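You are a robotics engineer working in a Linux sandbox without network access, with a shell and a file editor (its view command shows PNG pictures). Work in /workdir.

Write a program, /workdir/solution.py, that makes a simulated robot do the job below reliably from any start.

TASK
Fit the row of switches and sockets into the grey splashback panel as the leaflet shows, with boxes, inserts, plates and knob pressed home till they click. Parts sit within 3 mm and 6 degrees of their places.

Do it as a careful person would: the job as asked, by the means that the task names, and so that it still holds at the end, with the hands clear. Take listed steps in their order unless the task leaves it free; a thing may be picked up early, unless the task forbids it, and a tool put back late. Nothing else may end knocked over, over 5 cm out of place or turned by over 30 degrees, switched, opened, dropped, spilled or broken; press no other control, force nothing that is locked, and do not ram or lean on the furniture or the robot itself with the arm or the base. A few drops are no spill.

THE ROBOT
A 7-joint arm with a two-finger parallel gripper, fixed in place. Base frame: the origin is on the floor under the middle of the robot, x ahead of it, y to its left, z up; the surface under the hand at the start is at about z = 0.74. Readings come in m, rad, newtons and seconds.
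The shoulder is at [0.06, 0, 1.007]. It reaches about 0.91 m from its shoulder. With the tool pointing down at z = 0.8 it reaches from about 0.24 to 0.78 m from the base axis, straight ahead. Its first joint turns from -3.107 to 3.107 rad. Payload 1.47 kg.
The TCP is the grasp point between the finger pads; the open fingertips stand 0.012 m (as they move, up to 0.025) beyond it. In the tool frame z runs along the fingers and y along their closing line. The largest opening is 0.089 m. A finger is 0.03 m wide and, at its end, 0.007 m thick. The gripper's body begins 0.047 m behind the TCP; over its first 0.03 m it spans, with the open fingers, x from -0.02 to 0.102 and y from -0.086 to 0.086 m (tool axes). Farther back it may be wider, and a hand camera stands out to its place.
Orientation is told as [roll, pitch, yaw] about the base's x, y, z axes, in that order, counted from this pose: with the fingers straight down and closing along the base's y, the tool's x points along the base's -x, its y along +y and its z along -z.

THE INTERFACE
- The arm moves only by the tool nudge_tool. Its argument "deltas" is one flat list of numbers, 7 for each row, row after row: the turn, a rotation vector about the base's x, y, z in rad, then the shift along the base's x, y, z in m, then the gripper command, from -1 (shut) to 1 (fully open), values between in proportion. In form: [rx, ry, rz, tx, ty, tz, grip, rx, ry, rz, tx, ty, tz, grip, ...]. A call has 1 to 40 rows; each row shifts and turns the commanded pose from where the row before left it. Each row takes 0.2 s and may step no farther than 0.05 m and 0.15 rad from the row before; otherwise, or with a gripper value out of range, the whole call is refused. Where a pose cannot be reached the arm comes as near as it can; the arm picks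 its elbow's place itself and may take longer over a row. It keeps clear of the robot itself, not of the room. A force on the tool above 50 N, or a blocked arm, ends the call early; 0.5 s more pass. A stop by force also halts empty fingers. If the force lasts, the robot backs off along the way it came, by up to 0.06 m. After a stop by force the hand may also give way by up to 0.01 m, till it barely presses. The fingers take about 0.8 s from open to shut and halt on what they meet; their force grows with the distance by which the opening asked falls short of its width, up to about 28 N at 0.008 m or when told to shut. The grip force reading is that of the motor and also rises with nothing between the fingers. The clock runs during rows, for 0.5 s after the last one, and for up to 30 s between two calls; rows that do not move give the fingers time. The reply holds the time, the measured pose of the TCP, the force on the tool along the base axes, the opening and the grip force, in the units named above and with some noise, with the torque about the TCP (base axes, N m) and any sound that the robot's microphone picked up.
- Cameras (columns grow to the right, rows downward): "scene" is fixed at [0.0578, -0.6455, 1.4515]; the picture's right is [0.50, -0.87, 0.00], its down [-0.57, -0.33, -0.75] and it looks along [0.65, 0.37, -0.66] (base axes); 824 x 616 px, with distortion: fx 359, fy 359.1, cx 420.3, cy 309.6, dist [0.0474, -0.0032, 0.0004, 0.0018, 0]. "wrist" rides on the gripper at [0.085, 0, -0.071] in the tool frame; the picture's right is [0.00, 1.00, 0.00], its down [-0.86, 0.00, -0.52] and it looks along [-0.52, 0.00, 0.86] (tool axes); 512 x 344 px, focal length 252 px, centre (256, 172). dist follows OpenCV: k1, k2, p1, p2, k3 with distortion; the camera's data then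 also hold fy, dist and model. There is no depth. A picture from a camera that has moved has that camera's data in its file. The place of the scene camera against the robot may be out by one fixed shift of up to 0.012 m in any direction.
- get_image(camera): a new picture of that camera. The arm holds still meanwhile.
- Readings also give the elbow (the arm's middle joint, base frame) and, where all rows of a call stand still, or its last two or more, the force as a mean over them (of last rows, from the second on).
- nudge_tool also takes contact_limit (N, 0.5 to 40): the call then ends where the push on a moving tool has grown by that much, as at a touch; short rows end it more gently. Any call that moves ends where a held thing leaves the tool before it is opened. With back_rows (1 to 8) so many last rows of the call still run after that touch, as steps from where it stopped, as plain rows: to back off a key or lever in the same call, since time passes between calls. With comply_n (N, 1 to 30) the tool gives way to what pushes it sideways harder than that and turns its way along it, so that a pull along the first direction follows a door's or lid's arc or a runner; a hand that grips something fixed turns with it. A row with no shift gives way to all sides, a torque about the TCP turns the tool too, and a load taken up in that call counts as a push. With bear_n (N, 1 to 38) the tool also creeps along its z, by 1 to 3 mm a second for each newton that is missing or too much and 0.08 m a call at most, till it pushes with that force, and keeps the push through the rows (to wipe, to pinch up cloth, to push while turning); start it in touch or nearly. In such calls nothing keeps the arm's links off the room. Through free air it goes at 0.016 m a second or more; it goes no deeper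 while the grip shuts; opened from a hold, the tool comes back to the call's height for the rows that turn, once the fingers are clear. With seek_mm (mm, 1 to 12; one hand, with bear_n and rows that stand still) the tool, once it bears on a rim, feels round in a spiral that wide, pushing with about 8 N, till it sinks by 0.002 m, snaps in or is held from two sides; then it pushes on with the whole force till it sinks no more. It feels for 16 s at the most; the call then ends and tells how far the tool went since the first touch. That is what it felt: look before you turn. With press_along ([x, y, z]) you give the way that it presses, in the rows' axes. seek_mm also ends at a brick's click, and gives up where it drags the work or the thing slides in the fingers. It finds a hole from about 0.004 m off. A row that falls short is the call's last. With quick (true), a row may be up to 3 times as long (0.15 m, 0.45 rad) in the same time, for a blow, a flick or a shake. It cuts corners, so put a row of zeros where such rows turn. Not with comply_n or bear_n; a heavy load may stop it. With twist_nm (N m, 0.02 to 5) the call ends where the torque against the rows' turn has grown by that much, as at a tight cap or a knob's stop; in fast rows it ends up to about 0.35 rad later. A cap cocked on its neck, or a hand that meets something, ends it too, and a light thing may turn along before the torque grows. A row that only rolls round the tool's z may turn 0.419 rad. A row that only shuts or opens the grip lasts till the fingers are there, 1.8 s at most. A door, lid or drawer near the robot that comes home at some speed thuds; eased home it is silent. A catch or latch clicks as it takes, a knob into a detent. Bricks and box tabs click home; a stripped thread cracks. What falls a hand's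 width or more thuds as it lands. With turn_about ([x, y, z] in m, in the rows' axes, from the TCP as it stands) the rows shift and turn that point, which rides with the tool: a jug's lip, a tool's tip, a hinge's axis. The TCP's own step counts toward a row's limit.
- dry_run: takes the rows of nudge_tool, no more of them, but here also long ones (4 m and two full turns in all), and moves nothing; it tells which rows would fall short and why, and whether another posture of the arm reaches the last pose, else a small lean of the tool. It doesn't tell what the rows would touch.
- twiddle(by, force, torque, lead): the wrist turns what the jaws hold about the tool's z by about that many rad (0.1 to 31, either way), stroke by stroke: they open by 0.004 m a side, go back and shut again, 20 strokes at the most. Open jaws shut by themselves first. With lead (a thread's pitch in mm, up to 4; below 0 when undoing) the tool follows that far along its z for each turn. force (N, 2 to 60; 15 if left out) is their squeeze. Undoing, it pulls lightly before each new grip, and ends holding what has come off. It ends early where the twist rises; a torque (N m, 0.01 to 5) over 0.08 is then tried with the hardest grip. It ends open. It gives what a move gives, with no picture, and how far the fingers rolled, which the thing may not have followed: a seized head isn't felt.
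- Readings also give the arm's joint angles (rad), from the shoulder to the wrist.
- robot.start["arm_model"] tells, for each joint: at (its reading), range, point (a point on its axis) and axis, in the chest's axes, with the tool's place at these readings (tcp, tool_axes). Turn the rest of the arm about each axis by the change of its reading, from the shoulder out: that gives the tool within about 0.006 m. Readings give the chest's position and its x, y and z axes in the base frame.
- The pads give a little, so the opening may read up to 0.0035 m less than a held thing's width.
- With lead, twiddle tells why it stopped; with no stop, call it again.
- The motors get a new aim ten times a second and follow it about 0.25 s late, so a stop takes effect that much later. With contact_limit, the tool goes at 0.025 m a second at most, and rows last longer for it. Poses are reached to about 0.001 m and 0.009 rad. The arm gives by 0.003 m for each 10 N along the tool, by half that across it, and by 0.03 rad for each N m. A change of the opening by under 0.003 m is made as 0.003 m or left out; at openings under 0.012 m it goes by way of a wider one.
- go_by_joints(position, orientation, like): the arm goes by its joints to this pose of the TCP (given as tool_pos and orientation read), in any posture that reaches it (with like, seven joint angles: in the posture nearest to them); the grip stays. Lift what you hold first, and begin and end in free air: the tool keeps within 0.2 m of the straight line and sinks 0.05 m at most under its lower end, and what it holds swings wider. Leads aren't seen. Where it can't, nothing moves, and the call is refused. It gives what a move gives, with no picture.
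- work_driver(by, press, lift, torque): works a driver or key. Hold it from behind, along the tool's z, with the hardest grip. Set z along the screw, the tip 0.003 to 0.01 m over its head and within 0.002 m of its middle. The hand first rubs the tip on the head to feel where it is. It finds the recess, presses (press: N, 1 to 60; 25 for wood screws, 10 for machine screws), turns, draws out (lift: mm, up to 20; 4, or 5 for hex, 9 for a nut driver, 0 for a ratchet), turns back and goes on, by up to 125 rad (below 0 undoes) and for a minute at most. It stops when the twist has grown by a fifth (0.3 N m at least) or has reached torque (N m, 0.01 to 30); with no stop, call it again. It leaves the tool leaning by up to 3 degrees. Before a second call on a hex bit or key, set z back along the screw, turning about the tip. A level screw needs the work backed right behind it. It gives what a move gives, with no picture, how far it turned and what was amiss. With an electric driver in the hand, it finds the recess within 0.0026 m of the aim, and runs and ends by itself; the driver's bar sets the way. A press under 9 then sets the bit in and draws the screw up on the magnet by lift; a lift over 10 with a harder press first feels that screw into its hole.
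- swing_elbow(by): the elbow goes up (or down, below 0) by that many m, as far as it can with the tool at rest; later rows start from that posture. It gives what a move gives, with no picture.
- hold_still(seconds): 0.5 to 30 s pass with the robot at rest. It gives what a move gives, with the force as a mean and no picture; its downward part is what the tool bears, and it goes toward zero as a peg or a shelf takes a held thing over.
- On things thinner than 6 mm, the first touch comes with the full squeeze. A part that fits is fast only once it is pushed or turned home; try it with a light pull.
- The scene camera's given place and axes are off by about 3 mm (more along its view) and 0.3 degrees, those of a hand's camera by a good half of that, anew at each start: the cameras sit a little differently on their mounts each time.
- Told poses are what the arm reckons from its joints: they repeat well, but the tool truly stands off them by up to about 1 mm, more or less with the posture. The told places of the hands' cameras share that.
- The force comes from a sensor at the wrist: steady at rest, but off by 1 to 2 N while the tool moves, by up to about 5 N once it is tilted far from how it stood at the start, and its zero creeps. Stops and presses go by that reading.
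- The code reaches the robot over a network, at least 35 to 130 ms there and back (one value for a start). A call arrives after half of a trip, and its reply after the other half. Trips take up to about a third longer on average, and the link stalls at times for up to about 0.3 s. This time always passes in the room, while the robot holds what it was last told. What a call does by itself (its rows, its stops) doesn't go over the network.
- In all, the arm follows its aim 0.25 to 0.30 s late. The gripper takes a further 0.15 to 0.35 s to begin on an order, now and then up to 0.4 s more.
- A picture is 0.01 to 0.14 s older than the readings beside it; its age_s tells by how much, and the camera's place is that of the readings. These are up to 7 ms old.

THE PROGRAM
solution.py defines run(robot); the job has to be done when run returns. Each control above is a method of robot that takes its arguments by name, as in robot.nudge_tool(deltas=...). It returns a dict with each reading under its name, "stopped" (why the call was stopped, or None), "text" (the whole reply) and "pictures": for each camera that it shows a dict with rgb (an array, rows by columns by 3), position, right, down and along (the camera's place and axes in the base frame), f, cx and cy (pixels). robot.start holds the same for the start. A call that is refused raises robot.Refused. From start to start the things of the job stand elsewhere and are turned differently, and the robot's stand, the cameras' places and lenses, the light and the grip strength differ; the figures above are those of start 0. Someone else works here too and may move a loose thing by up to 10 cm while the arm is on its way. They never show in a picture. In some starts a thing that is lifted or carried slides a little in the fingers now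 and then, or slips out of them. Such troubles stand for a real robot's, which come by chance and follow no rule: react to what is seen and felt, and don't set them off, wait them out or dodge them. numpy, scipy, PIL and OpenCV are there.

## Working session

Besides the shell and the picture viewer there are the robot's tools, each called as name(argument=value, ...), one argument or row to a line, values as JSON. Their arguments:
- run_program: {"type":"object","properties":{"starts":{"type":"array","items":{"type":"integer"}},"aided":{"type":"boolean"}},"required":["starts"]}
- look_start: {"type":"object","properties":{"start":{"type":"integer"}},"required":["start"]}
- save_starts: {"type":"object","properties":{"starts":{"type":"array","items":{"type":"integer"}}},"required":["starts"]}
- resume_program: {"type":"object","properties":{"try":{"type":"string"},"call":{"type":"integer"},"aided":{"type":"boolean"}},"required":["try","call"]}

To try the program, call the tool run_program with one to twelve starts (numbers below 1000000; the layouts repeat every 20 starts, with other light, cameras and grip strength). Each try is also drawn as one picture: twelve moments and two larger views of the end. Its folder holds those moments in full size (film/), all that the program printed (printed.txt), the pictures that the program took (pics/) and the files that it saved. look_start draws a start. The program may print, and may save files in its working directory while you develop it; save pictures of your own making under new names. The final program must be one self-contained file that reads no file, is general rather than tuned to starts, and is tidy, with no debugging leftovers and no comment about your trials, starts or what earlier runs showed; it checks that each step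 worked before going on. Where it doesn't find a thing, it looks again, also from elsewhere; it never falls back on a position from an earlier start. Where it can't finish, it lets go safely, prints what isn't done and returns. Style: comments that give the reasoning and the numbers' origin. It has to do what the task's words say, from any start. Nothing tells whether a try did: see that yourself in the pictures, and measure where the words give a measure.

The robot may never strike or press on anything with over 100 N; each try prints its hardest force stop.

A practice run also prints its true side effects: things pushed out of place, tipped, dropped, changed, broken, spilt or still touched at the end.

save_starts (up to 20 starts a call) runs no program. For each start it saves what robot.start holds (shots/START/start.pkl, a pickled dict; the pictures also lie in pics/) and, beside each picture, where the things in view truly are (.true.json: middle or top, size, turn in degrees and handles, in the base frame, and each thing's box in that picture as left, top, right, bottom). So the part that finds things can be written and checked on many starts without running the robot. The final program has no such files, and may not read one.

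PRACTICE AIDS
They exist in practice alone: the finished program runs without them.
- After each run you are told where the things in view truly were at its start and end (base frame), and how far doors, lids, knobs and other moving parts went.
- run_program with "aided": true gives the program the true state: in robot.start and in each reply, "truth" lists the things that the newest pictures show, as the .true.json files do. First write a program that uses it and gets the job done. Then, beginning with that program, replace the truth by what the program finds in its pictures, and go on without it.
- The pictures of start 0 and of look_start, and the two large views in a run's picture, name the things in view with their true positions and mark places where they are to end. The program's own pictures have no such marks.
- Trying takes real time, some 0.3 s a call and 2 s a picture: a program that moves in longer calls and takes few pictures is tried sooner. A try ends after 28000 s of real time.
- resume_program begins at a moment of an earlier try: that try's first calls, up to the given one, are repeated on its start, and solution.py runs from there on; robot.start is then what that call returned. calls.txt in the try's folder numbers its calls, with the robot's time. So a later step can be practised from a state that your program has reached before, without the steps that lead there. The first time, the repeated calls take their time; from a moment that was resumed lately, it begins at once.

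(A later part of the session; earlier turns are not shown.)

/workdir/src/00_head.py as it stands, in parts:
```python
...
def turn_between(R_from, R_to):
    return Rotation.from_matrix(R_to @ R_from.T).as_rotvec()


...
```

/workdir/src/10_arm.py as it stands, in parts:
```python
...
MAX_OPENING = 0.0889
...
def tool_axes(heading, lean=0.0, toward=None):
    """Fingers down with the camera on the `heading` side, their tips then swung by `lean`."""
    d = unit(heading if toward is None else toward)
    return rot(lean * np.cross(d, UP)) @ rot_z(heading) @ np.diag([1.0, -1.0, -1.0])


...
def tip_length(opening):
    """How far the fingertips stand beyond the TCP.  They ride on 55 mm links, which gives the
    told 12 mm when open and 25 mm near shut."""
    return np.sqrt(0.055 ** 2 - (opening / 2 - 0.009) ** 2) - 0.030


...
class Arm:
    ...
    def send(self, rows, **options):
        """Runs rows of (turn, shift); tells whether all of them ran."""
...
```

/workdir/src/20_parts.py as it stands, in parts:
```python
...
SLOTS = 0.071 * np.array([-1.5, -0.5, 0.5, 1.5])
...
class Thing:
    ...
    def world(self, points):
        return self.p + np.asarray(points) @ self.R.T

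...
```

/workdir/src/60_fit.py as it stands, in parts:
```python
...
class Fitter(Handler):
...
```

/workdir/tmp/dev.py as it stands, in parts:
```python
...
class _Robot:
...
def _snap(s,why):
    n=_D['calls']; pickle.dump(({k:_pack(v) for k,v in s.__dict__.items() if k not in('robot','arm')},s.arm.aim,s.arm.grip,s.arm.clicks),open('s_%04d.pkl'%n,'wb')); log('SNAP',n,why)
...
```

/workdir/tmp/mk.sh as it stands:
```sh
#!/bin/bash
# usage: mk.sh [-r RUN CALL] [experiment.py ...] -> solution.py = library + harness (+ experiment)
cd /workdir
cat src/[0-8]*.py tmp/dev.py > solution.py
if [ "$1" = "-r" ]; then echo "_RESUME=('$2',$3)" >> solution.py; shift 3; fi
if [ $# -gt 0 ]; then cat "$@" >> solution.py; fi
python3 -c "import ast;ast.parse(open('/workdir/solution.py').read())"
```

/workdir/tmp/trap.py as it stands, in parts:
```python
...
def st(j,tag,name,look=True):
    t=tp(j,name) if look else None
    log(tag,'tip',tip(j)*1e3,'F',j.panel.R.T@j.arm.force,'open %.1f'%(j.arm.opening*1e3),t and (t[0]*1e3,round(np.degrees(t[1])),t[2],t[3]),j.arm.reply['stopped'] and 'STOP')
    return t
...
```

```bash
cd /workdir && cat src/35_measure.py src/40_bench.py src/50_handle.py
```

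```text
def find_panel(view):
    """The panel, with its x to the right as seen from the robot, or None."""
    for panel in view.find([PANEL], view.at, 0.45, TABLE):
        if panel.match > 0.55:
            if panel.local(SHOULDER)[1] > 0:
                panel.R = rot_z(np.pi) @ panel.R
            return panel
    return None


def find_leaflet(view, panel):
    """The leaflet behind the panel, or None.  It is where the picture is white just inside the
    sheet's foot and sides, and not just outside them."""
    white = cv2.GaussianBlur(view.colour_class("white"), (0, 0), 2)
    edge = np.array([(x, 0.0, 0.0) for x in np.linspace(-0.19, 0.19, 20)]
                    + [(x, y, 0.0) for x in (-0.21, 0.21) for y in np.linspace(0.02, 0.12, 5)])
    inward = np.where(edge[:, 1:2] == 0, [0.0, 0.008, 0.0], edge * [-0.06, 0.0, 0.0])
    feet = panel.world([(x, y, 0.0) for x in np.arange(-0.25, 0.25, 0.01)
                        for y in np.arange(0.11, 0.34, 0.004)])
    best, best_score = None, 0.4
    for yaw in panel.yaw + np.arange(-0.3, 0.31, 0.025):
        R = rot_z(yaw) @ rot([LEAFLET_SLOPE, 0.0, 0.0])
        inside, outside = (sample(white, view.project(feet[:, None] + (edge + way * inward) @ R.T))
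                           for way in (1, -1))
        score = (inside * (1 - outside)).mean(1)
        if score.max() > best_score:
            best, best_score = Thing(LEAFLET, feet[score.argmax()] + 0.15 * R[:, 1], R), score.max()
    return best


def calibrate(views, panel):
    """Fits the panel's place and the camera's mount to several views at once; gives the mount.
    The spreads are the told ones: 2 mm and 3 mrad for the mount, a little more for each pose.
    The last two unknowns take up the widening of the board's and the holes' edges by blur."""
    spread = np.r_[0.01, 0.01, 0.05, [0.002] * 3, [0.003] * 3,
                   np.tile([0.0003] * 3 + [0.0007] * 3, len(views)), 0.3, 0.5]
    total = np.zeros(len(spread))
    for reach in (4, 3, 2, 1.5, 1.5):
        rows, gaps, strengths = [], [], []
        for i, view in enumerate(views):
            own = slice(9 + 6 * i, 15 + 6 * i)
            view.set_mount(total[3:9] + total[own])
            points, slopes, gap, strength, _ = view.edges(panel, reach)
            in_hole = np.abs(panel.local(points)[:, :2] / PANEL.half).max(1) < 0.9
            A = np.zeros((len(gap), len(spread)))
            A[:, :3] = np.c_[slopes[:, :2], np.cross(points - panel.p, slopes)[:, 2]]
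            A[:, 3:9] = A[:, own] = -np.c_[slopes @ view.axes,
                                           np.cross(points - view.at, slopes) @ view.axes]
            A[:, -2:] = np.c_[~in_hole, in_hole]
            rows.append(A * spread)
            gaps.append(gap - A[:, -2:] @ total[-2:])
            strengths.append(np.minimum(strength, 0.028))   # neighbouring points share errors
        step = spread * robust_step(np.vstack(rows), np.concatenate(gaps),
                                    np.concatenate(strengths), reach, total / spread)
        total += step
        panel.p, panel.R = panel.p + at_height(step, 0.0), rot_z(step[2]) @ panel.R
    return total[3:9]


# ---------------------------------------------------------------------------------------------
# The bench: what lies where, and how to move the hand over it.
# ---------------------------------------------------------------------------------------------
GROUPS = [[BOX], *[[kind] for kind in INSERTS], [FRAME], PLATES, [KNOB]]    # by shared outline


class Bench:
    def __init__(self, robot):
        self.robot, self.arm = robot, Arm(robot)
        self.gains, self.mount = 1.0, np.zeros(6)
        self.panel = self.leaflet = self.ground = None
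        self.loose, self.fitted = [], []
        self.held = None                # the part in the fingers, in the tool's axes,
        self.hold = 0.0                 # and the opening at which they halted on it
        self.surveys = 0

    def look(self):
        picture = self.robot.get_image(camera="wrist")["pictures"]["wrist"]
        return View(picture, (self.arm.p, self.arm.R), self.arm.opening, self.gains, self.mount)

    def look_down(self, az, r):
        """A picture from 0.36 m above the bench; this lean turns the camera straight down."""
        self.travel(*from_polar(np.array([az, r, TABLE + 0.3, 0.0, -0.5, 0.0])))
        return self.look()

    def still_wanted(self, kind):
        return (4 if kind is BOX else 1) - sum(thing.kind is kind for thing in self.fitted)

    def candidates(self, kind):
        return sorted((t for t in self.loose if t.kind is kind), key=lambda t: -t.score)

    def obstacles(self, but=None):
        """All that stands on the bench; of doubtful sightings only as many as there are parts."""
        loose = [thing for group in GROUPS for kind in group
                 for thing in self.candidates(kind)[:self.still_wanted(kind)]]
        return [thing for thing in [self.panel, self.leaflet, *self.fitted, *loose]
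                if thing is not None and thing is not but]

    def clearance(self, points, obstacles):
        return min(thing.distance(points).min() for thing in obstacles)

    def body(self):
        points = hand_points(self.arm.opening)
        return points if self.held is None else np.vstack([points, self.held.corners()])

    def route(self, p, R, bulge):
        """Poses along an arc to p, R, drawn in by `bulge`, each as low as clears what is under
        it.  An empty hand stays above all loose parts, in case one has been moved."""
        start, end, body = to_polar(*self.arm.aim), to_polar(p, R), self.body()
        change = np.abs(end - start)
        length = np.hypot(change[0] * max(start[1], end[1]), change[1]) + 2 * bulge
        turn = np.linalg.norm(change[3:5]) + abs((end - start)[[0, 5]].sum())
        n = int(max(length / (0.035 if self.held is None else 0.02), turn / 0.13)) + 1
        stations = np.linspace(start, end, n + 1)
        stations[:, 1] -= bulge * np.sin(np.linspace(0, np.pi, n + 1))
        poses = [from_polar(c) for c in stations]
        points = np.array([q + body @ axes.T for q, axes in poses])
        floor = np.full(points.shape[:2], TABLE + (0.075 if self.held is None else 0.045))
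        for thing in self.obstacles(but=self.leaflet):
            near = flat_distance(thing.local(points), thing.kind.half) < 0.03
            floor[near] = np.maximum(floor[near], thing.p[2] + thing.kind.height + 0.012)
        heights = stations[:, 2] + np.maximum((floor - points[..., 2]).max(1), 0)
        apart = np.abs(np.subtract.outer(np.arange(n + 1), np.arange(n + 1)))
        heights = (heights - 0.015 * apart).max(1)          # climb ahead of what is high
        return [(at_height(q, z), axes) for (q, axes), z in zip(poses, heights)]

    def travel(self, p, R):
        """Up, over and down to p, R, keeping off the leaflet."""
        body = self.body()

        def room(route):
            points = np.array([q + body @ axes.T for q, axes in route[1:-1] or route])
            return self.leaflet.distance(points).min() if self.leaflet else 1.0

        routes = [self.route(p, R, 0.0)]
        for bulge in (0.03, 0.07, 0.12):
            if room(routes[-1]) < 0.015:
                routes.append(self.route(p, R, bulge))
        arrived = self.arm.follow(max(routes, key=room) + [(p, R)])
        self.check_hold()
        if not arrived:
            raise Trouble("the arm was stopped on its way")

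    def check_hold(self):
        if self.held is not None and abs(self.arm.opening - self.hold) > 0.0055:
            thing, self.held = self.held.moved(self.arm.p, self.arm.R), None
            raise Dropped(thing)

    def measure_panel(self):
        """Finds the panel and the leaflet, and calibrates the camera on the panel."""
        arm = self.arm
        arm.line(at_height(arm.p, max(arm.p[2], TABLE + 0.32)))
        ahead = azimuth(arm.p)
        arm.unwind(at_height(SHOULDER + 0.45 * unit(ahead), TABLE + 0.32))
        colours = []
        for r, turn in product((0.52, 0.62), (0.0, -0.4, 0.4, -0.8, 0.8, -1.2, 1.2, -1.6, 1.6)):
            picture = self.look_down(ahead + turn, r).picture
            colours.append(bench_colour(picture["rgb"]))
            self.gains = BENCH_TINT / np.median([c / c[1] for c in colours], axis=0)
            self.panel = find_panel(View(picture, (arm.p, arm.R), arm.opening, self.gains))
            if self.panel:
                break
        else:
            raise Trouble("the panel is not to be seen")
        for r in (0.55, 0.62, 0.68):
            view = self.look_down(azimuth(self.panel.p), r)
            panel = self.panel = find_panel(view) or self.panel
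            self.leaflet = find_leaflet(view, panel)
            if self.leaflet:
                break

        # Views from three sides part the mount's errors from the panel's place; one that leans
        # and one from nearer by part its shift from its turn.
        back, views = panel.yaw + np.pi / 2, []
        for turn, lean, distance in ((0.0, 0.35, 0.25), (1.57, 0.0, 0.27), (0.0, 0.0, 0.27),
                                     (-1.57, 0.0, 0.27), (0.0, 0.0, 0.2)):
            R = tool_axes(back + turn, lean)
            p = panel.p + PANEL_HEIGHT * UP - R @ (distance * CAMERA_ALONG + CAMERA_AT)
            if reachable(p, R):
                self.travel(p, R)
                views.append(self.look())

        # A light touch on the board gives its height as the arm reckons it.
        arm.set_opening(0.0)
        self.travel(panel.world([0.0, -0.052, PANEL_HEIGHT + 0.012 + tip_length(0.0)]),
                    tool_axes(back))
        if arm.feel_down(0.02) or abs(arm.tip_height - TABLE - PANEL_HEIGHT) > 0.005:
            raise Trouble("the panel is not where it was seen")
        panel.p[2] = arm.tip_height - PANEL_HEIGHT
        arm.rise(0.02)
        self.mount = calibrate(views, panel)

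    def survey(self):
        """Looks over the whole bench, each time from other places."""
        self.arm.set_opening(MAX_OPENING)
        turns = azimuth(self.panel.p) + 0.42 * np.arange(-2, 3) + (0, 0.2, -0.2)[self.surveys % 3]
        near = (0.5, 0.44, 0.55)[self.surveys % 3]
        self.surveys += 1
        for r, azimuths in ((near, turns), (0.66, turns[::-1])):
            for az in azimuths:
                view = self.look_down(az, r)
                self.notice(view, view.at, 0.36)
        if self.ground is None:         # wherever a part has lain there is bench to put one on
            self.ground = Delaunay(np.vstack([t.corners() if t is self.panel else t.p
                                              for t in self.obstacles(but=self.leaflet)])[:, :2])

    def notice(self, view, centre, span):
        """Brings the list of loose parts up to date round `centre`; gives those seen now."""
        seen = [thing for group in GROUPS if any(map(self.still_wanted, group))
                for thing in view.find(group, centre, span, self.panel.p[2], [self.panel])
                if self.still_wanted(thing.kind) and thing.score > 0.35
                and not (self.leaflet and self.leaflet.distance(thing.p) < 0)]
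        for old in self.loose:
            # What is not found again where it should be in plain sight becomes doubtful.
            if (np.abs(old.p - centre)[:2].max() < span - 0.04
                    and view.sees(old.corners() + old.kind.height * UP, [self.panel]).all()):
                old.match *= 0.6
        for thing in sorted(seen, key=lambda t: -t.score):
            clash = [old for old in self.loose
                     if min(old.distance(thing.p), thing.distance(old.p)) < 0.005]
            if all(old.score < thing.score + 0.3 * (old.kind is thing.kind) for old in clash):
                self.loose = [old for old in self.loose if old not in clash] + [thing]
        self.loose = [thing for thing in self.loose if thing.score > 0.15]
        return [thing for thing in seen if thing in self.loose]


# ---------------------------------------------------------------------------------------------
# Gripping.  A part is fitted from an upright grip.  One that lies out of reach of that, or too
# near something else, is first taken with a leaning or off-centre grip and laid on a free spot.
# ---------------------------------------------------------------------------------------------
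HOVER = 0.09                # the last look at a part is from this far above its grip
Grasp = namedtuple("Grasp", "p R opening upright inside")


class Handler(Bench):
    def fitting_axes(self, held, goal):
        """The tool's axes that bring a held part to `goal`, the least twisted of those in reach."""
        if held.kind.round:
            level = rot(np.cross(held.R[:, 2], -UP))        # undoes a tilt in the fingers
            options = [tool_axes(self.panel.yaw + np.pi / 2) @ level]
        else:
            options = [goal.R @ rot_z(2 * np.pi * way / held.kind.ways) @ held.R.T
                       for way in range(held.kind.ways)]
        options = [(abs(to_polar(goal.p, R)[5]), R) for R in options]
        twist, R = min(options, key=lambda option: option[0])
        return R if twist < TWIST_LIMIT - 0.3 else None

    def grip_pose(self, thing, heading, lean, shift):
        """Where the pads cover the part's middle (moved by `shift`) with their lowest corner at
        the height that the kind allows."""
        kind, R = thing.kind, tool_axes(heading, lean)
        low = kind.fit.tips if lean == 0 or kind in INSERTS else kind.fit.tips / 2 + 0.001
        depth, slope = kind.outlines[0].top - low, np.tan(abs(lean)) + 1e-6
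        inward = (min(depth / slope, 0.03 * np.cos(lean)) - depth * slope) / 2
        side = 1.0 if lean >= 0 else -1.0
        corner = thing.p + (shift - side * inward) * unit(heading) + low * UP
        return corner - R @ [-side * 0.015, 0.0, tip_length(kind.fit.width)], R

    def plan_grasp(self, thing, goal):
        """The best free grip on a part that is to go to `goal`, or None."""
        kind, width = thing.kind, thing.kind.fit.width
        obstacles = [o for o in self.obstacles(but=thing) if o.distance(thing.p) < 0.2]
        if kind.round:
            headings, skews, shifts = azimuth(thing.p) + np.arange(-11, 12) / 4, [0.0], [0.0, 0.007]
        else:
            headings = thing.yaw + np.arange(np.pi / 2, 2.4 * np.pi, kind.repeats)
            skews, shifts = [0.0, 0.15, -0.15, 0.3, -0.3], [0.0, 0.007, 0.014]
        shifts = shifts + [-shift for shift in shifts[1:]]
        for upright in (True, False):
            best, least, inside = None, np.inf, upright and kind is BOX
            openings = [BOX_ENTRY] if inside else [width + 0.016, width + 0.008]
            hands = [hand_points(BOX_HOLD if inside else opening) for opening in openings]
            for heading, skew, lean, shift in product(
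                    headings, [0.0] if upright else skews,
                    [0.0] if upright else np.arange(-7, 8) * 0.14, [0.0] if inside else shifts):
                p, R = self.grip_pose(thing, heading + skew, lean, shift)
                if inside:
                    p = thing.p + (kind.fit.pad + tip_length(BOX_ENTRY)) * UP
                cost = (2 * abs(lean) + 4 * abs(skew) + 60 * abs(shift)
                        + 0.2 * abs(to_polar(p, R)[5]))
                if cost > least or not (reachable(p, R) and reachable(p + 0.07 * UP, R)):
                    continue
                if upright:
                    fitting = self.fitting_axes(thing.seen_from(p, R), goal)
                    if fitting is None or abs(shift) > 0.01:
                        continue
                    cost += 0.2 * abs(to_polar(goal.p, fitting)[5])
                # The part should not be hidden behind the panel in the last look at it.
                cost += 1.5 * np.mean(screened(thing.corners(), p + HOVER * UP + R @ CAMERA_AT,
                                               self.panel))
                for opening, hand in zip(openings, hands):
                    points = p + hand @ R.T
                    room = min([0.012] + [o.distance(points).min() for o in obstacles])
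                    total = cost + 120 * (0.012 - room) + 75 * (openings[0] - opening)
                    if room > 0.002 and points[-40:, 2].min() > TABLE + 0.012 and total < least:
                        best, least = Grasp(p, R, opening, upright, inside), total
            if best:
                return best
        return None

    def approach(self, thing, goal):
        """Goes over a part and looks at it again, until the grip suits what is seen.  Gives the
        part and the grip, or None if it is not there."""
        grasp = self.plan_grasp(thing, goal)
        for _ in range(4):
            if grasp is None:
                raise Trouble(f"there is no room to grip the {thing.kind.name}")
            self.arm.set_opening(MAX_OPENING)
            self.travel(grasp.p + HOVER * UP, grasp.R)
            seen = [t for t in self.notice(self.look(), thing.p, 0.16) if t.kind is thing.kind]
            if not seen:
                self.loose = [t for t in self.loose if t is not thing]
                return None
            thing = max(seen, key=lambda t: t.score - 3 * np.linalg.norm(t.p - thing.p))
            last, grasp = grasp, self.plan_grasp(thing, goal)
            if grasp and thing.score > 0.55 and np.linalg.norm(grasp.p - last.p) < 0.03:
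                return thing, grasp
        self.loose.remove(thing)
        return None

    def grip(self, thing, grasp):
        """Lowers the fingers round or into the part, moves them onto it and checks the hold."""
        arm, name = self.arm, thing.kind.name
        width, asked = (BOX_HOLD, BOX_SPREAD) if grasp.inside else (thing.kind.fit.width, 0.0)
        arm.set_opening(grasp.opening)
        self.travel(grasp.p + 0.055 * UP, grasp.R)
        if arm.line(grasp.p + 0.003 * grasp.inside * UP, step=0.005, contact_limit=6.0):
            if grasp.inside:
                arm.feel_down(0.006, step=0.002)
        if arm.p[2] > grasp.p[2] + 0.002:
            arm.rise(0.05)
            raise Trouble(f"the fingers met something on their way to the {name}")
        arm.set_opening(asked)
        if abs(arm.opening - width) > 0.005:
            arm.set_opening(grasp.opening if grasp.inside else max(grasp.opening, arm.opening + 0.006))
            arm.rise(0.05)
            raise Trouble(f"the fingers did not take the {name} as they should")
        self.loose = [t for t in self.loose if t is not thing]
        # The fingers centre the part and square it up.
        held = thing.seen_from(arm.p, arm.R)
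        held.p[1] = 0.0
        if grasp.inside:
            held.p[0] = 0.0
        if not thing.kind.round:
            askew = wrap(thing.yaw - np.arctan2(arm.R[1, 1], arm.R[0, 1]), np.pi / 2)
            held.R = arm.R.T @ rot_z(-askew) @ thing.R
        self.held, self.hold = held, arm.opening

    def let_go(self):
        """Takes the fingers off the part and lifts them; gives the part."""
        arm = self.arm
        thing, self.held = self.held.moved(arm.p, arm.R), None
        inside = thing.kind is BOX and self.hold < 0.05
        arm.set_opening(BOX_ENTRY if inside else min(arm.opening + 0.008, MAX_OPENING))
        arm.rise(0.045 if inside else 0.03, step=0.01)
        return thing

    def lay_aside(self):
        """Lays the held part on the nearest spot with room round it for an upright grip."""
        arm, thing = self.arm, self.held.moved(self.arm.p, self.arm.R)
        obstacles, stance = self.obstacles(), to_polar(*arm.aim)
        spots = ground_grid(self.panel.p, 0.7, 0.02, self.panel.p[2]).reshape(-1, 3)
        reach = np.linalg.norm((spots - SHOULDER)[:, :2], axis=1)
        room = np.min([o.distance(spots) for o in obstacles], 0) - np.max(thing.kind.half)
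        cost = np.linalg.norm(spots - thing.p, axis=1) - 8 * np.minimum(room, 0.055)
        usable = (self.ground.find_simplex(spots[:, :2]) >= 0) & (reach < 0.69) & (room > 0.01)
        for spot in spots[usable][np.argsort(cost[usable])]:
            R = rot_z(azimuth(spot) - stance[0]) @ arm.aim[1]
            p = spot - R @ self.held.p
            if reachable(p, R) and self.clearance(p + self.body() @ R.T, obstacles) > 0.008:
                break
        else:
            raise Trouble(f"there is no free spot for the {thing.kind.name}")
        self.travel(p + 0.012 * UP, R)
        arm.feel_down(0.016, limit=3.0)
        self.check_hold()
        thing = self.let_go()
        thing = Thing(thing.kind, at_height(thing.p, spot[2]), rot_z(thing.yaw))
        thing.match = thing.likeness = thing.visible = 1.0
        self.loose.append(thing)

    def fetch(self, goal):
        """Ends with a part of the goal's kind in an upright grip."""
        surveys = 0
        for _ in range(12):
            candidates = self.candidates(goal.kind)
            if not candidates:
                if surveys == 2:
                    break
                surveys += 1
                self.survey()
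                continue
            # Of the boxes, take the one nearest to the robot: that makes room for the others.
            sure = candidates[:self.still_wanted(goal.kind)]
            found = self.approach(min(sure, key=lambda t: radius(t.p) - t.score), goal)
            if found:
                self.grip(*found)
                if found[1].upright:
                    return
                self.lay_aside()
        raise Missing(f"the {goal.kind.name} is not to be found")
```

```bash
cd /workdir && cat src/60_fit.py tmp/dev.py tmp/trap.py tmp/e10.py; cat tmp/L
```

```text
# ---------------------------------------------------------------------------------------------
# Fitting.
# ---------------------------------------------------------------------------------------------
# The leaflet's steps in order, with each part's place in the row from left to right.
STEPS = [*[(BOX, x) for x in SLOTS], *zip(INSERTS, SLOTS), (FRAME, 0.0), *zip(PLATES, SLOTS),
         (KNOB, SLOTS[1])]


class Fitter(Handler):
    def measure_held(self, goal):
        """Looks at the part in the fingers, in front of the row so that it stands out."""
        arm, kind = self.arm, self.held.kind
        held = Thing(CLOSE_UP.get(kind, kind), self.held.p, self.held.R)
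        R = self.fitting_axes(held, goal)
        self.travel(goal.world([0.0, -0.09, 0.1 - kind.fit.seat]) - R @ held.p, R)
        view = self.look()
        view.show_between_fingers()

        def fitted(guess, shifts, turns, reaches):
            freedom = np.r_[np.abs(held.R.T) @ shifts, np.abs(held.R.T) @ turns]
            return view.fit(guess.moved(arm.p, arm.R), freedom, reaches=reaches)

        # Mostly it sits as it was gripped; else it has slid along the pads or turned between them.
        best = fitted(held, [0.0015, 0.0003, 0.0003], [0.005] * 3, (5, 4, 2.5, 1.5, 1.5))
        enough, pivot = best.match + 0.15, tip_length(arm.opening) * UP
        for slid, pitch in product((0.0, 0.004), (0.0, 0.12, -0.12)):
            if best.match > 0.72:
                break
            guess = Thing(held.kind, held.p + slid * UP - pivot, held.R).moved(pivot, rot([0, pitch, 0]))
            thing = fitted(guess, [0.002, 0.0004, 0.0015], [0.01, 0.04, 0.01], (9, 6, 4, 2.5, 1.5, 1.5))
            if thing.match > max(best.match, enough):
                best = thing
        log('  match', best.match, enough - 0.15)
        if best.match > 0.45:
            self.held = Thing(kind, best.p, best.R).seen_from(arm.p, arm.R)
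        return best.match > 0.45

    def lower_in(self, goal, spread):
        """Lowers the held part into its place; tells whether it went in.  The clearances are
        about 0.5 mm, and a push sideways would tip the part or unseat the one below.  So where
        it lands on the rim it is lifted and tried, lightly, at the next spot of a spiral."""
        arm, fit = self.arm, goal.kind.fit
        R = self.fitting_axes(self.held, goal)
        seated = goal.p - R @ self.held.p
        above = seated + (fit.rim + 0.002 - fit.seat) * UP

        def level():
            return arm.p[2] - seated[2] + fit.seat

        self.travel(above, R)
        arm.settle(above, R)
        for n in range(1, 8):
            # After a touch the arm aims at where it was pushed to: going on follows a chamfer.
            before = np.inf
            while fit.release + 0.001 < level() < before - 0.0007:
                before = level()
                if before > fit.rim - 0.008:
                    arm.feel_down(before - max(fit.release, fit.rim - 0.01), step=0.001)
                else:
                    arm.feel_down(before - fit.release, limit=5.0, step=0.002)
                self.check_hold()
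                log('   try', n, (goal.local(self.held.moved(arm.p, arm.R).p) + fit.seat * UP) * 1e3, turn_between(R, arm.R)[2] * 1e3)
            if level() < fit.caught:
                return True
            arm.follow([(at_height(arm.p, above[2]), arm.R),
                        (above + spread * np.sqrt(n / 6) * unit(2.4 * n), R)], step=0.01)
        arm.rise(0.01)
        return False

    def touch(self, pad, high):
        """Feels how far the face under the fingertips stands above `pad`.  A part that stands
        more than `high` has caught on an edge: it is rubbed about until it drops."""
        arm = self.arm
        arm.feel_down(arm.tip_height - pad[2] + 0.005, step=0.001 if self.held else 0.003)
        for radius in (0.002, 0.003, 0.0045):
            log('  touch', (arm.tip_height - pad[2]) * 1e3)
            if arm.tip_height - pad[2] < high:
                break
            arm.rub(radius)
        return arm.tip_height - pad[2]

    def press_home(self, goal):
        """Presses on the part's middle, harder step by step, until it has clicked and so has
        anything under it that came loose.  Gives how high it then stands above its seat, and
        whether that is home: unlatched, a part stands 1.3 mm higher."""
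        arm, fit = self.arm, goal.kind.fit
        wanted, before = sum(thing.kind is not FRAME for thing in {*self.fitted, goal}), arm.clicks
        pad = goal.world([0.0, 0.0, fit.pad])
        clear = goal.p[2] + goal.kind.height + 0.012
        if self.held is None:           # in a held box the fingertips are on its floor already
            arm.rise(max(clear - arm.tip_height, 0.0))
            arm.set_opening(fit.spread)
            arm.follow([(at_height(pad, arm.p[2]), arm.aim[1]),
                        (pad + (0.012 + tip_length(fit.spread)) * UP, arm.aim[1])], step=0.01)
        proud = self.touch(pad, 0.005 if self.held else 0.003)
        if -0.003 < proud < 0.008:
            proud = arm.press((22.0, 30.0, 38.0), lambda: arm.clicks >= wanted) - pad[2]
        log('  proud', proud * 1e3, arm.clicks, wanted)
        if self.held is None:
            arm.rise(max(clear - arm.tip_height, 0.0))
        return proud, abs(proud) < (0.002 if arm.clicks >= min(wanted, before + 1) else 0.0006)

    def settle_frame(self, goal):
        """The frame has no catch: it drops over the inserts' metal plates, or else rests 4 mm
        higher on them.  Feels its ends in turn; tells whether both are down."""
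        arm, down = self.arm, []
        arm.set_opening(0.0)
        for x in (-0.141, 0.141) * 3:
            pad = goal.world([x, 0.0, FRAME.height])
            self.travel(pad + (0.016 + tip_length(0.0)) * UP, tool_axes(goal.yaw + np.pi / 2))
            down.append(abs(self.touch(pad, 0.0014)) < 0.0014)
            arm.rise(0.015)
            if down[-2:] == [True, True]:
                return True
        return False

    def take_back(self, goal, proud):
        """Lifts a part that has not gone home off its place, to start afresh with it."""
        thing = Thing(goal.kind, goal.p + proud * UP, goal.R)
        heading = np.arctan2(self.arm.R[1, 0], self.arm.R[0, 0])
        p, R = self.grip_pose(thing, heading, 0.0, 0.0)
        self.grip(thing, Grasp(p, R, goal.kind.fit.width + 0.009, True, False))
        self.arm.rise(0.02, step=0.004)

    def fit_part(self, goal):
        kind = goal.kind
        self.fetch(goal)
        # A part may slide in the fingers at any time, so it is measured anew for each search.
        for spread in (0.001, 0.0014, 0.002):
            if kind is not BOX:
                self.measure_held(goal)
            if self.lower_in(goal, spread):
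                break
        else:
            raise Trouble(f"the {kind.name} does not go in")
        if kind is not BOX:
            self.let_go()
        if kind is FRAME:
            if not self.settle_frame(goal):
                raise Missing("the frame is high")
        else:
            for _ in range(2):
                proud, home = self.press_home(goal)
                if home:
                    break
            else:
                if self.held is None:
                    self.take_back(goal, proud)
                raise Trouble(f"the {kind.name} did not click home")
            if self.held:
                self.let_go()
        self.fitted.append(goal)

    def do_job(self):
        """Gives the names of the parts that could not be fitted."""
        if self.panel is None:
            self.measure_panel()
            self.survey()
        for kind, x in STEPS[len(self.fitted):]:
            goal = Thing(kind, self.panel.world([x, 0.0, kind.fit.seat]), self.panel.R)
            for _ in range(6):
                try:
                    if self.held:
                        self.lay_aside()
                    self.fit_part(goal)
                    break
                except Missing as trouble:
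                    print(trouble)
                    return
                except Dropped as drop:
                    print(drop)
                    self.arm.rise(0.03)
                    self.arm.set_opening(MAX_OPENING)
                    view = self.look_down(azimuth(drop.thing.p), radius(drop.thing.p))
                    self.notice(view, drop.thing.p, 0.2)
                    log('DROP at', self.panel.local(drop.thing.p) * 1e3, _err(drop.thing))
                except Trouble as trouble:
                    print(trouble)
            else:
                return


def run(robot):
    fitter = Fitter(robot)
    try:
        fitter.do_job()
    except Trouble as trouble:
        print(trouble)
    fitter.arm.set_opening(MAX_OPENING)
    fitter.look_down(azimuth(fitter.panel.p), radius(fitter.panel.p))

# ------------------------------------------------------------------ dev harness
import pickle,time,traceback,functools
np.set_printoptions(precision=1,suppress=True,linewidth=200)
_L=open('log.txt','w'); _D={'n':0,'calls':0,'truth':None,'job':None,'t':0}
def _f(x):
    if isinstance(x,(float,np.floating)): return '%.4f'%x
    return str(x)
def log(*a): print('[%d|%.0f]'%(_D['calls'],_D['t']),*map(_f,a),file=_L,flush=True)
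_print=print
def print(*a,**k):
    _print(*a,**k)
    if 'file' not in k: log('PRINT',*a)
class _Robot:
    def __init__(s,r): s._r=r; s.start=r.start; s.Refused=r.Refused
    def __getattr__(s,name):
        f=getattr(s._r,name)
        def g(**k):
            r=f(**k); _D['calls']+=1; _D['t']=r.get('t',_D['t'])
            if 'truth' in r: _D['truth']=r['truth']
            st=r.get('stopped')
            if st and 'changed by as much' not in st: log('STOPPED',name,st[:230])
            if r.get('heard') and r['heard']!='snap': log('heard',r['heard'])
            if 'short' in r['text'] and not st: log('TEXT',r['text'].split('chest axes')[-1].split('\n',1)[-1][:400].replace('\n',' / '))
            if name=='get_image':
                j=_D['job']; _D['n']+=1; a=j.arm; who=[f.name for f in traceback.extract_stack()[:-1] if f.name not in('look','w','look_down')][-1]
                pickle.dump(dict(pic=r['pictures'][k['camera']],truth=r.get('truth'),reply={k:v for k,v in a.reply.items() if k not in('truth','pictures')},tag=who,mount=j.mount,gains=j.gains,panel=j.panel and (j.panel.p,j.panel.R),held=j.held and (j.held.kind.name,j.held.p,j.held.R),fitted=[(t.kind.name,t.p) for t in j.fitted]),open('d_%03d_%s.pkl'%(_D['n'],who),'wb'))
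            return r
        return g
def _true(thing):
    key=thing.kind.name.split(); T=[t for t in _D['truth'] or [] if key[0] in t['name'] and key[-1] in t['name']]
    if not T: return None
    return min(T,key=lambda t:np.linalg.norm(t['centre']-thing.p))
def _err(thing):
    t=_true(thing)
    if t is None: return 'no truth'
    e=np.array(t['centre'])-thing.world([0,0,thing.kind.height/2])
    return 'true-est %s yaw %.1f tilt %s'%(_D['job'].panel.R.T@e*1e3,0 if thing.kind.round else np.degrees(wrap(np.radians(t['yaw'])-thing.yaw,2*np.pi/thing.kind.ways)),t['tilt'])
def _after(cls,name,fn):
    f=getattr(cls,name)
    def w(self,*a,**k):
        t0=time.time(); before=self.held if hasattr(self,'held') else None
        try: r=f(self,*a,**k)
        except Trouble as e: log('TROUBLE in',name,e); raise
        fn(self,r,a,before,time.time()-t0); return r
    setattr(cls,name,w)
def _mp(s,r,a,b,dt):
    log('panel',s.panel.p*1e3,'yaw',s.panel.yaw,'mount',s.mount*1e3,'gains',np.round(s.gains,3)*100,'%.0fs'%dt)
_after(Fitter,'measure_panel',_mp)
def _sv(s,r,a,b,dt):
    log('survey %.0fs'%dt,[(t.kind.name[:5],round(float(t.score),2)) for t in s.loose])
_after(Fitter,'survey',_sv)
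def _ap(s,r,a,b,dt):
    if not r: log('approach',a[0].kind.name,'NOT THERE'); return
    t,g=r; c=to_polar(g.p,g.R)
    log('approach #%d'%_D['n'],t.kind.name,'score %.2f'%t.score,_err(t),'r %.2f lean %.2f twist %.2f'%(c[1],np.hypot(c[3],c[4]),c[5]),'open %.0f'%(g.opening*1e3),'upright' if g.upright else 'RELOCATE','%.1fs'%dt)
_after(Fitter,'approach',_ap)
_after(Fitter,'grip',lambda s,r,a,b,dt:log('  grip %.1f'%(s.arm.opening*1e3),'F',s.arm.force,'q',np.array(s.arm.reply['joint angles'])))
def _mh(s,r,a,b,dt):
    t=s.held.moved(s.arm.p,s.arm.R)
    log('  held #%d'%_D['n'],r,'shift',(s.held.p-b.p)*1e3,'turn',turn_between(b.R,s.held.R)*1e3,_err(t),'open %.1f'%(s.arm.opening*1e3))
_after(Fitter,'measure_held',_mh)
def _li(s,r,a,b,dt):
    t=s.held.moved(s.arm.p,s.arm.R); log('  lower',r,a[0].local(t.p)*1e3,'F',s.arm.force)
_after(Fitter,'lower_in',_li)
_after(Fitter,'press_home',lambda s,r,a,b,dt:log('  pressed',_err(a[0])))
_after(Fitter,'lay_aside',lambda s,r,a,b,dt:log('  laid aside at',s.panel.local(s.loose[-1].p)*1e3))
import io,os
_KINDS={k.name:k for k in [BOX,FRAME,KNOB,PANEL,LEAFLET,*INSERTS,*PLATES]}
def _pack(x):
    if isinstance(x,Thing): return ('THING',x.kind.name,{k:_pack(v) for k,v in x.__dict__.items() if k!='kind'})
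    if isinstance(x,list): return [_pack(y) for y in x]
    return x
def _unpack(x):
    if isinstance(x,tuple) and len(x)==3 and isinstance(x[0],str) and x[0]=='THING':
        t=Thing(_KINDS[x[1]],np.zeros(3),np.eye(3)); t.__dict__.update({k:_unpack(v) for k,v in x[2].items()}); return t
    if isinstance(x,list): return [_unpack(y) for y in x]
    return x
def _snap(s,why):
    n=_D['calls']; pickle.dump(({k:_pack(v) for k,v in s.__dict__.items() if k not in('robot','arm')},s.arm.aim,s.arm.grip,s.arm.clicks),open('s_%04d.pkl'%n,'wb')); log('SNAP',n,why)
def _before(cls,name,fn):
    f=getattr(cls,name)
    def w(self,*a,**k): fn(self,a); return f(self,*a,**k)
    setattr(cls,name,w)
_before(Fitter,'fit_part',lambda s,a:_snap(s,'fit_part '+a[0].kind.name))
_RESUME=None
_init=Fitter.__init__
def _i(s,robot):
    _D['job']=s; _init(s,robot)
    if _RESUME:
        import glob
        st,s.arm.aim,s.arm.grip,*c=pickle.load(open(glob.glob('/workdir/runs/%s*/s_%04d.pkl'%_RESUME)[0],'rb')); s.arm.clicks=c[0] if c else sum(f[1]!='cover frame' for f in st['fitted'])
        s.__dict__.update({k:_unpack(v) for k,v in st.items()}); _D['calls']=_RESUME[1]
Fitter.__init__=_i
_run=run
def run(robot):
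    t0=time.time()
    try: _run(_Robot(robot))
    except Exception: log(traceback.format_exc()); raise
    j=_D['job']; bad=[]
    if _D['truth']:
        L=[t for t in _D['truth'] if t['name']=='leaflet']
        if L and j.leaflet: log('leaflet est-true',j.panel.R.T@(j.leaflet.p-L[0]['centre'])*1e3,'yaw',np.degrees(wrap(j.leaflet.yaw-np.radians(L[0]['yaw']),np.pi)))
        for step in [STEPS[8:]]:
            for kind,x in step:
                g=Thing(kind,j.panel.world([x,0,kind.fit.seat]),j.panel.R); t=_true(g); log('final',kind.name,_err(g),t and t['foot_top_z'])
                if t is None or np.linalg.norm(t['centre']-g.world([0,0,kind.height/2]))>0.0026 or t['tilt']>1 or (not kind.round and abs(wrap(np.radians(t['yaw'])-g.yaw,2*np.pi/kind.ways))>.05): bad.append(kind.name)
    log('RESULT','fitted',len(j.fitted),'bad',bad,'real %.0fs'%(time.time()-t0))
def tp(j,name,look=True):
    """truth of a part in panel coordinates"""
    if look: j.look()
    T=[t for t in _D['truth'] or [] if name in t['name']]
    if not T:
        j.robot.get_image(camera='scene'); T=[t for t in _D['truth'] or [] if name in t['name']]
    if not T: return None
    t=T[0]; return j.panel.local(np.array(t['centre'])),wrap(np.radians(t['yaw'])-j.panel.yaw,np.pi/2),t['tilt'],t['foot_top_z']
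def tip(j):
    a=j.arm; return j.panel.local(a.p+tip_length(a.opening)*a.R[:,2])
def st(j,tag,name,look=True):
    t=tp(j,name) if look else None
    log(tag,'tip',tip(j)*1e3,'F',j.panel.R.T@j.arm.force,'open %.1f'%(j.arm.opening*1e3),t and (t[0]*1e3,round(np.degrees(t[1])),t[2],t[3]),j.arm.reply['stopped'] and 'STOP')
    return t
def pose(j,q,R,opening=0.0):
    return j.panel.world(q)-tip_length(opening)*R[:,2],R
def drag(j,name,at,shift,turn,top,force=4.0):
    arm=j.arm; P=j.panel; R=tool_axes(P.yaw+np.pi/2-turn/2)
    arm.follow([(at_height(arm.p,max(arm.p[2],P.p[2]+0.09)),arm.aim[1]),pose(j,[at[0],at[1],0.07],R),pose(j,[at[0],at[1],top+0.008],R)],step=0.02)
    arm.feel_down(0.014); st(j,' touch',name,False)
    n=int(np.linalg.norm(shift)/0.003)+2
    arm.send([np.zeros(6)]*2+[np.r_[0,0,turn,P.R@np.r_[shift,0]]/n]*n,bear_n=force); arm.aim=arm.p,arm.R
    st(j,' dragged',name,False)
    arm.follow([pose(j,[*tip(j)[:2],0.075],arm.R)],step=0.02)
def run(robot):
    j=Fitter(_Robot(robot)); arm=j.arm; P=j.panel; N='dimmer plate'; hx=SLOTS[0]
    def axes(lean): return tool_axes(P.yaw,lean,P.yaw-np.pi/2)
    lean=0.14; F=15.0
    def face(y,z,lean):   # pose with the leading tip edge at y,z
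        R=axes(lean); lead=P.R@[0,np.cos(lean),-np.sin(lean)]
        return P.world([hx,y,z])-0.007*lead-tip_length(0)*R[:,2],R
    j.travel(*face(0.006,0.08,lean)); arm.follow([face(-0.006,0.04,lean),face(-0.012,0.018,lean)],step=0.008); st(j,'in',N,False)
    arm.line(*face(-0.012,0.007,lean),step=0.002,contact_limit=4.0); st(j,'low',N,False)
    arm.feel_down(0.006,step=0.001); st(j,'bench',N,False)
    T=0.0125; H=0.004
    def edge(a): return np.array([0.047-(T-H)*np.sin(a)-0.055*np.cos(a),0.055*np.sin(a)+H*np.cos(a)])
    def leanat(a): return lean-0.77*a
    def along(a): return [float(x) for x in P.R@[0,np.cos(a),-np.sin(a)]]
    arm.send([np.zeros(6)]*4,bear_n=F,press_along=along(0)); st(j,'bear',N)
    _snap(j,'touch')
    for a0 in range(0,56,8):
        seg=np.radians(np.arange(a0,a0+8.1,1.6))
        ps=[face(*edge(a),leanat(a)) for a in seg]
        rows=[np.r_[turn_between(a[1],b[1]),b[0]-a[0]] for a,b in zip(ps,ps[1:])]
        arm.send(rows,bear_n=F,press_along=along(max(seg.mean()-0.1,0))); t=st(j,'arc %.0f'%np.degrees(seg[-1]),N)
        if t and t[2]<2: return
    _snap(j,'rim')
    a=np.radians(55); n=P.R@[0,np.sin(a),np.cos(a)]
    arm.grip=2*0.016/MAX_OPENING-1
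    arm.send([np.zeros(6)]*4,bear_n=F,press_along=along(a)); st(j,'opened',N)
    for k in range(5):
        arm.send([np.r_[0,0,0,0.001*n]]*2,bear_n=F,press_along=along(a)); st(j,'slide',N)
#!/bin/bash
# usage: L [run] [grep] -> log of a run (default: last)
d=$(ls -d /workdir/runs/${1:-}* | tail -1); grep -E "${2:-.}" $d/log.txt | cut -c1-${3:-220}
```

View /workdir/start0/pics/000_scene.png

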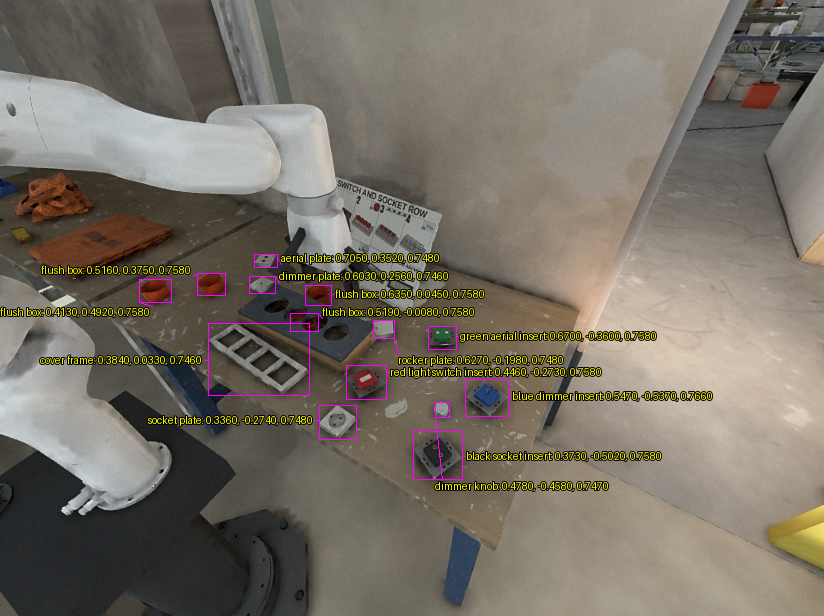

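```bash
cd /workdir && ls; ls runs | tail -20; ls runs/046_start131 runs/046_start131/pics | head -60; tmp/L 046
```

```text
pics
runs
shots
solution.py
src
start0
tmp
038_start142
038_start144
038_start145
038_start146
038_start147
038_start148
038_start149
038_start152
038_start155
038_start156
038_start157
038_start159
039_start146
040_start131
041_start131
042_start131
043_start131
044_start131
045_start131
046_start131
runs/046_start131:
calls.txt
d_001_tp.pkl
d_002_tp.pkl
d_003_tp.pkl
d_004_tp.pkl
d_005_tp.pkl
d_006_tp.pkl
d_007_tp.pkl
d_008_tp.pkl
d_009_tp.pkl
d_010_tp.pkl
d_011_tp.pkl
d_012_tp.pkl
d_013_tp.pkl
d_014_tp.pkl
film
film.png
log.txt
pics
printed.txt
s_0078.pkl
s_0092.pkl
solution.py

runs/046_start131/pics:
101_wrist.json
101_wrist.png
104_wrist.json
104_wrist.png
106_wrist.json
106_wrist.png
108_wrist.json
108_wrist.png
110_wrist.json
110_wrist.png
112_wrist.json
112_wrist.png
115_wrist.json
115_wrist.png
117_wrist.json
117_wrist.png
119_wrist.json
119_wrist.png
121_wrist.json
121_wrist.png
124_wrist.json
124_wrist.png
126_wrist.json
126_wrist.png
128_wrist.json
128_wrist.png
130_wrist.json
130_wrist.png
[74|132] in tip [-106.3  -19.    19.7] F [-0.5  0.1  0.4] open 0.0 None None
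[75|134] low tip [-106.   -18.6    8.9] F [-0.5 -0.   0.2] open 0.0 None None
[76|136] bench tip [-106.4  -18.7    6.3] F [-0.5 -0.3  0.5] open 0.0 None STOP
[78|138] bear tip [-107.1  -15.8    6.6] F [ -0.5 -17.    9.7] open 0.0 (array([-106.1,   19.6,    5.9]), 0, 0, [0.74, 0.752]) None
[78|138] SNAP 78 touch
[80|140] arc 8 tip [-106.7  -14.7    7.9] F [ -0.7 -13.6   0.3] open 0.0 (array([-106.1,   19.6,    6.9]), 0, 2, [0.74, 0.754]) None
[82|141] arc 16 tip [-107.3  -14.    14.2] F [ -2.  -17.4   2. ] open 0.0 (array([-107.1,   18.6,    9.9]), 0, 9, [0.74, 0.761]) None
[84|143] arc 24 tip [-107.9  -12.3   23.1] F [ -2.9 -18.6   4.8] open 0.0 (array([-107.1,   18.6,   14.9]), 0, 19, [0.74, 0.769]) None
[86|145] arc 32 tip [-107.8   -7.7   32.8] F [ -2.  -15.3   8.2] open 0.0 (array([-108.1,   19.6,   18.9]), 0, 31, [0.74, 0.779]) None
[88|147] arc 40 tip [-107.9   -1.4   40.2] F [ -1.6 -12.8  10.5] open 0.0 (array([-107.1,   22.6,   22.9]), 0, 42, [0.74, 0.786]) None
[90|149] arc 48 tip [-107.5    7.5   46.6] F [-1.4 -9.  12.3] open 0.0 (array([-107.1,   25.6,   25.9]), 0, 55, [0.74, 0.792]) None
[92|150] arc 56 tip [-107.5   12.4   49.6] F [-2.  -8.4 12.2] open 0.0 (array([-107.1,   27.6,   26.9]), 0, 61, [0.74, 0.794]) None
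[92|150] SNAP 92 rim
[94|153] opened tip [-106.7   15.9   46.8] F [-0.5 -3.3  9.8] open 11.9 (array([-107.1,   26.6,   25.9]), 0, 58, [0.74, 0.793]) None
[96|154] slide tip [-106.8   19.4   44.3] F [-1.2 -2.3  7.1] open 17.1 (array([-107.1,   27.6,   26.9]), 0, 61, [0.74, 0.794]) None
[98|156] slide tip [-106.8   23.9   45.9] F [-0.7 -3.1 11.6] open 16.8 (array([-107.1,   29.6,   26.9]), 0, 66, [0.74, 0.795]) None
[100|157] slide tip [-106.7   24.8   46. ] F [-0.4 -6.2 14. ] open 16.8 (array([-107.1,   30.6,   26.9]), 0, 67, [0.74, 0.795]) None
[102|158] slide tip [-106.6   24.8   45.9] F [-1.7 -9.2 13.8] open 16.8 (array([-107.1,   30.6,   26.9]), 0, 67, [0.74, 0.795]) None
[104|160] slide tip [-106.6   24.7   46. ] F [-1.3 -9.8 10.7] open 16.8 (array([-107.1,   30.6,   27.9]), 0, 67, [0.74, 0.795]) None
```

```bash
cd /workdir && python3 tmp/mont.py tmp/m.png 3 1 runs/046_start131/pics/101_wrist.png runs/046_start131/pics/110_wrist.png runs/046_start131/pics/117_wrist.png runs/046_start131/pics/119_wrist.png runs/046_start131/pics/124_wrist.png runs/046_start131/pics/130_wrist.png; cat tmp/mont.py; cat runs/046_start131/pics/130_wrist.json | head -50
```

```text
import sys,cv2,numpy as np
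def mont(files,out,cols=3,scale=1.0,labels=None):
    ims=[cv2.imread(f) if isinstance(f,str) else f for f in files]
    ims=[cv2.resize(i,None,fx=scale,fy=scale,interpolation=cv2.INTER_CUBIC if scale>1 else cv2.INTER_AREA) for i in ims]
    h=max(i.shape[0] for i in ims); w=max(i.shape[1] for i in ims)
    rows=(len(ims)+cols-1)//cols
    M=np.zeros((rows*h,cols*w,3),np.uint8)
    for k,i in enumerate(ims):
        if i.ndim==2: i=cv2.cvtColor(i,cv2.COLOR_GRAY2BGR)
        y,x=k//cols*h,k%cols*w
        M[y:y+i.shape[0],x:x+i.shape[1]]=i
        l=labels[k] if labels else (files[k].split('/')[-1][:-4] if isinstance(files[k],str) else str(k))
        cv2.putText(M,l,(x+4,y+14),0,0.45,(0,255,255),1)
    cv2.imwrite(out,M)
if __name__=='__main__':
    mont(sys.argv[4:],sys.argv[1],int(sys.argv[2]),float(sys.argv[3]))
{"position": [0.4868, 0.0012, 0.8636], "right": [-0.8161, -0.0013, -0.5778], "down": [-0.2999, 0.8558, 0.4216], "along": [0.494, 0.5174, -0.6989], "f": 252.0, "cx": 256.0, "cy": 172.0, "age_s": 0.054}
```

View /workdir/tmp/m.png

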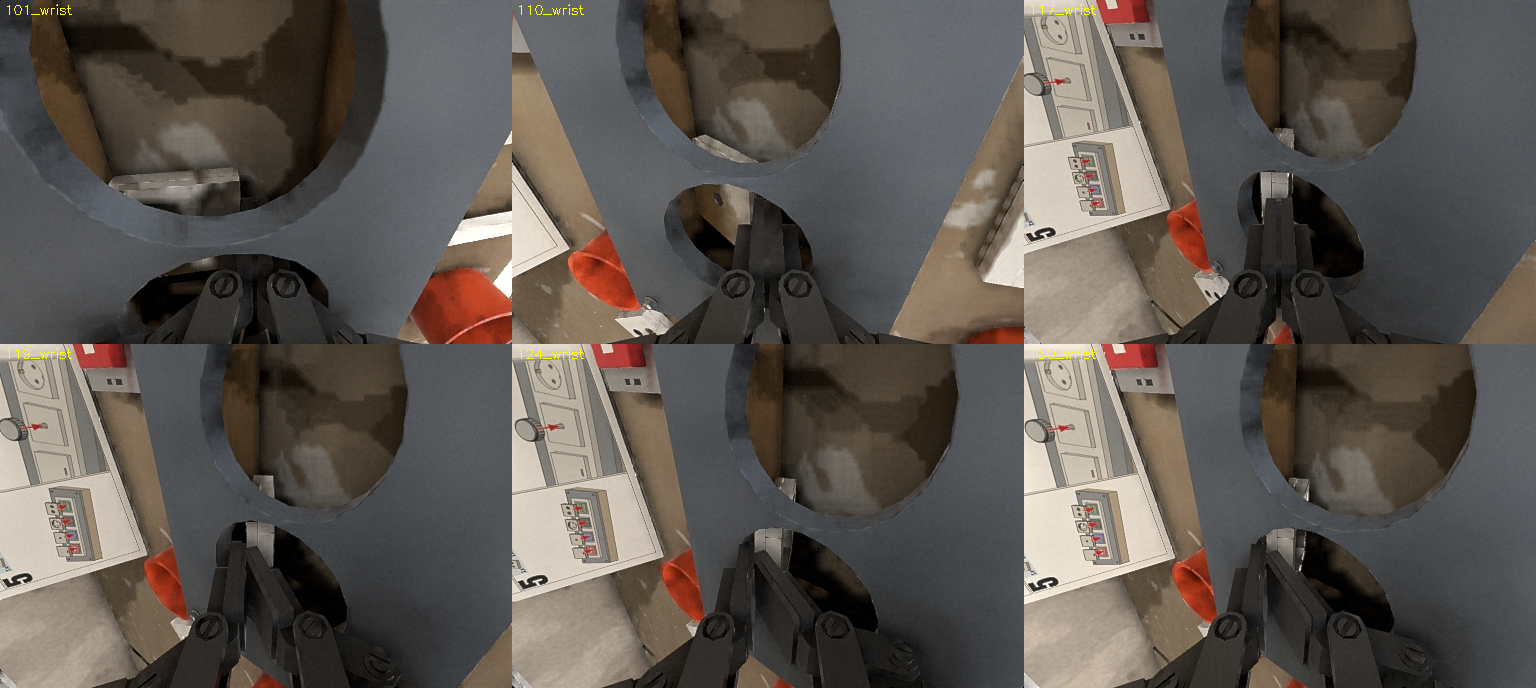

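```bash
cd /workdir && cat > tmp/e11.py <<'EOF'
def run(robot):
    j=Fitter(_Robot(robot)); arm=j.arm; P=j.panel; N='dimmer plate'; hx=SLOTS[0]
    T=0.0125
    def at(y,z,l,o):   # pose with the point o along the closing line of the tips at y,z; l>0: tips toward the batten
        R=tool_axes(P.yaw,l,P.yaw+np.pi/2)
        return P.world([hx,y,z])-o*(P.R@[0,np.cos(l),np.sin(l)])-tip_length(0)*R[:,2],R
    def edge(a,H): return np.array([0.047-(T-H)*np.sin(a)-0.055*np.cos(a),0.055*np.sin(a)+H*np.cos(a)])
    def along(a): return [float(x) for x in P.R@[0,np.cos(a),-np.sin(a)]]
    def rows(ps): return [np.r_[turn_between(a[1],b[1]),b[0]-a[0]] for a,b in zip(ps,ps[1:])]
    def leanat(a): return -0.14+0.62*a
    for a0 in range(0,48,16):
        for b0 in (a0,a0+8):
            seg=np.radians(np.arange(b0,b0+8.1,1.6))
            arm.send(rows([at(*edge(a,0.004),leanat(a),0.007) for a in seg]),bear_n=15.0,press_along=along(max(seg.mean()-0.1,0)))
        t=st(j,'arc %.0f'%np.degrees(seg[-1]),N)
        if t and t[2]<2: return
    _snap(j,'rim')
    a=np.radians(52); l=leanat(seg[-1])
    arm.send([np.zeros(6)]*5,bear_n=4.0,press_along=along(a)); st(j,'eased',N)
    arm.grip=2*0.014/MAX_OPENING-1
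    arm.send([np.zeros(6)]*5,bear_n=4.0,press_along=along(a+0.06)); st(j,'opened',N)
    _snap(j,'opened')
    a=np.radians(60)
    for l1 in np.radians([28,34,38,42,45]):
        a1=min(a+0.02,np.radians(66))
        arm.send(rows([at(*edge(a+(a1-a)*s,0.006),l+(l1-l)*s,0.0105) for s in np.linspace(0,1,4)]),bear_n=4.0,press_along=along(a)); st(j,'lean %.0f'%np.degrees(l1),N)
        a,l=a1,l1
        _snap(j,'lean')
EOF
tmp/mk.sh -r 046_start131 78 tmp/trap.py tmp/e11.py; grep -n "" runs/046_start131/calls.txt | sed -n 74,82p | cut -c1-150
```

```text
74:74 132.4 s nudge_tool
75:75 134.3 s nudge_tool
76:76 136.2 s nudge_tool
77:77 137.7 s nudge_tool
78:78 137.8 s get_image
79:79 139.5 s nudge_tool
80:80 139.6 s get_image
81:81 141.3 s nudge_tool
82:82 141.4 s get_image
```

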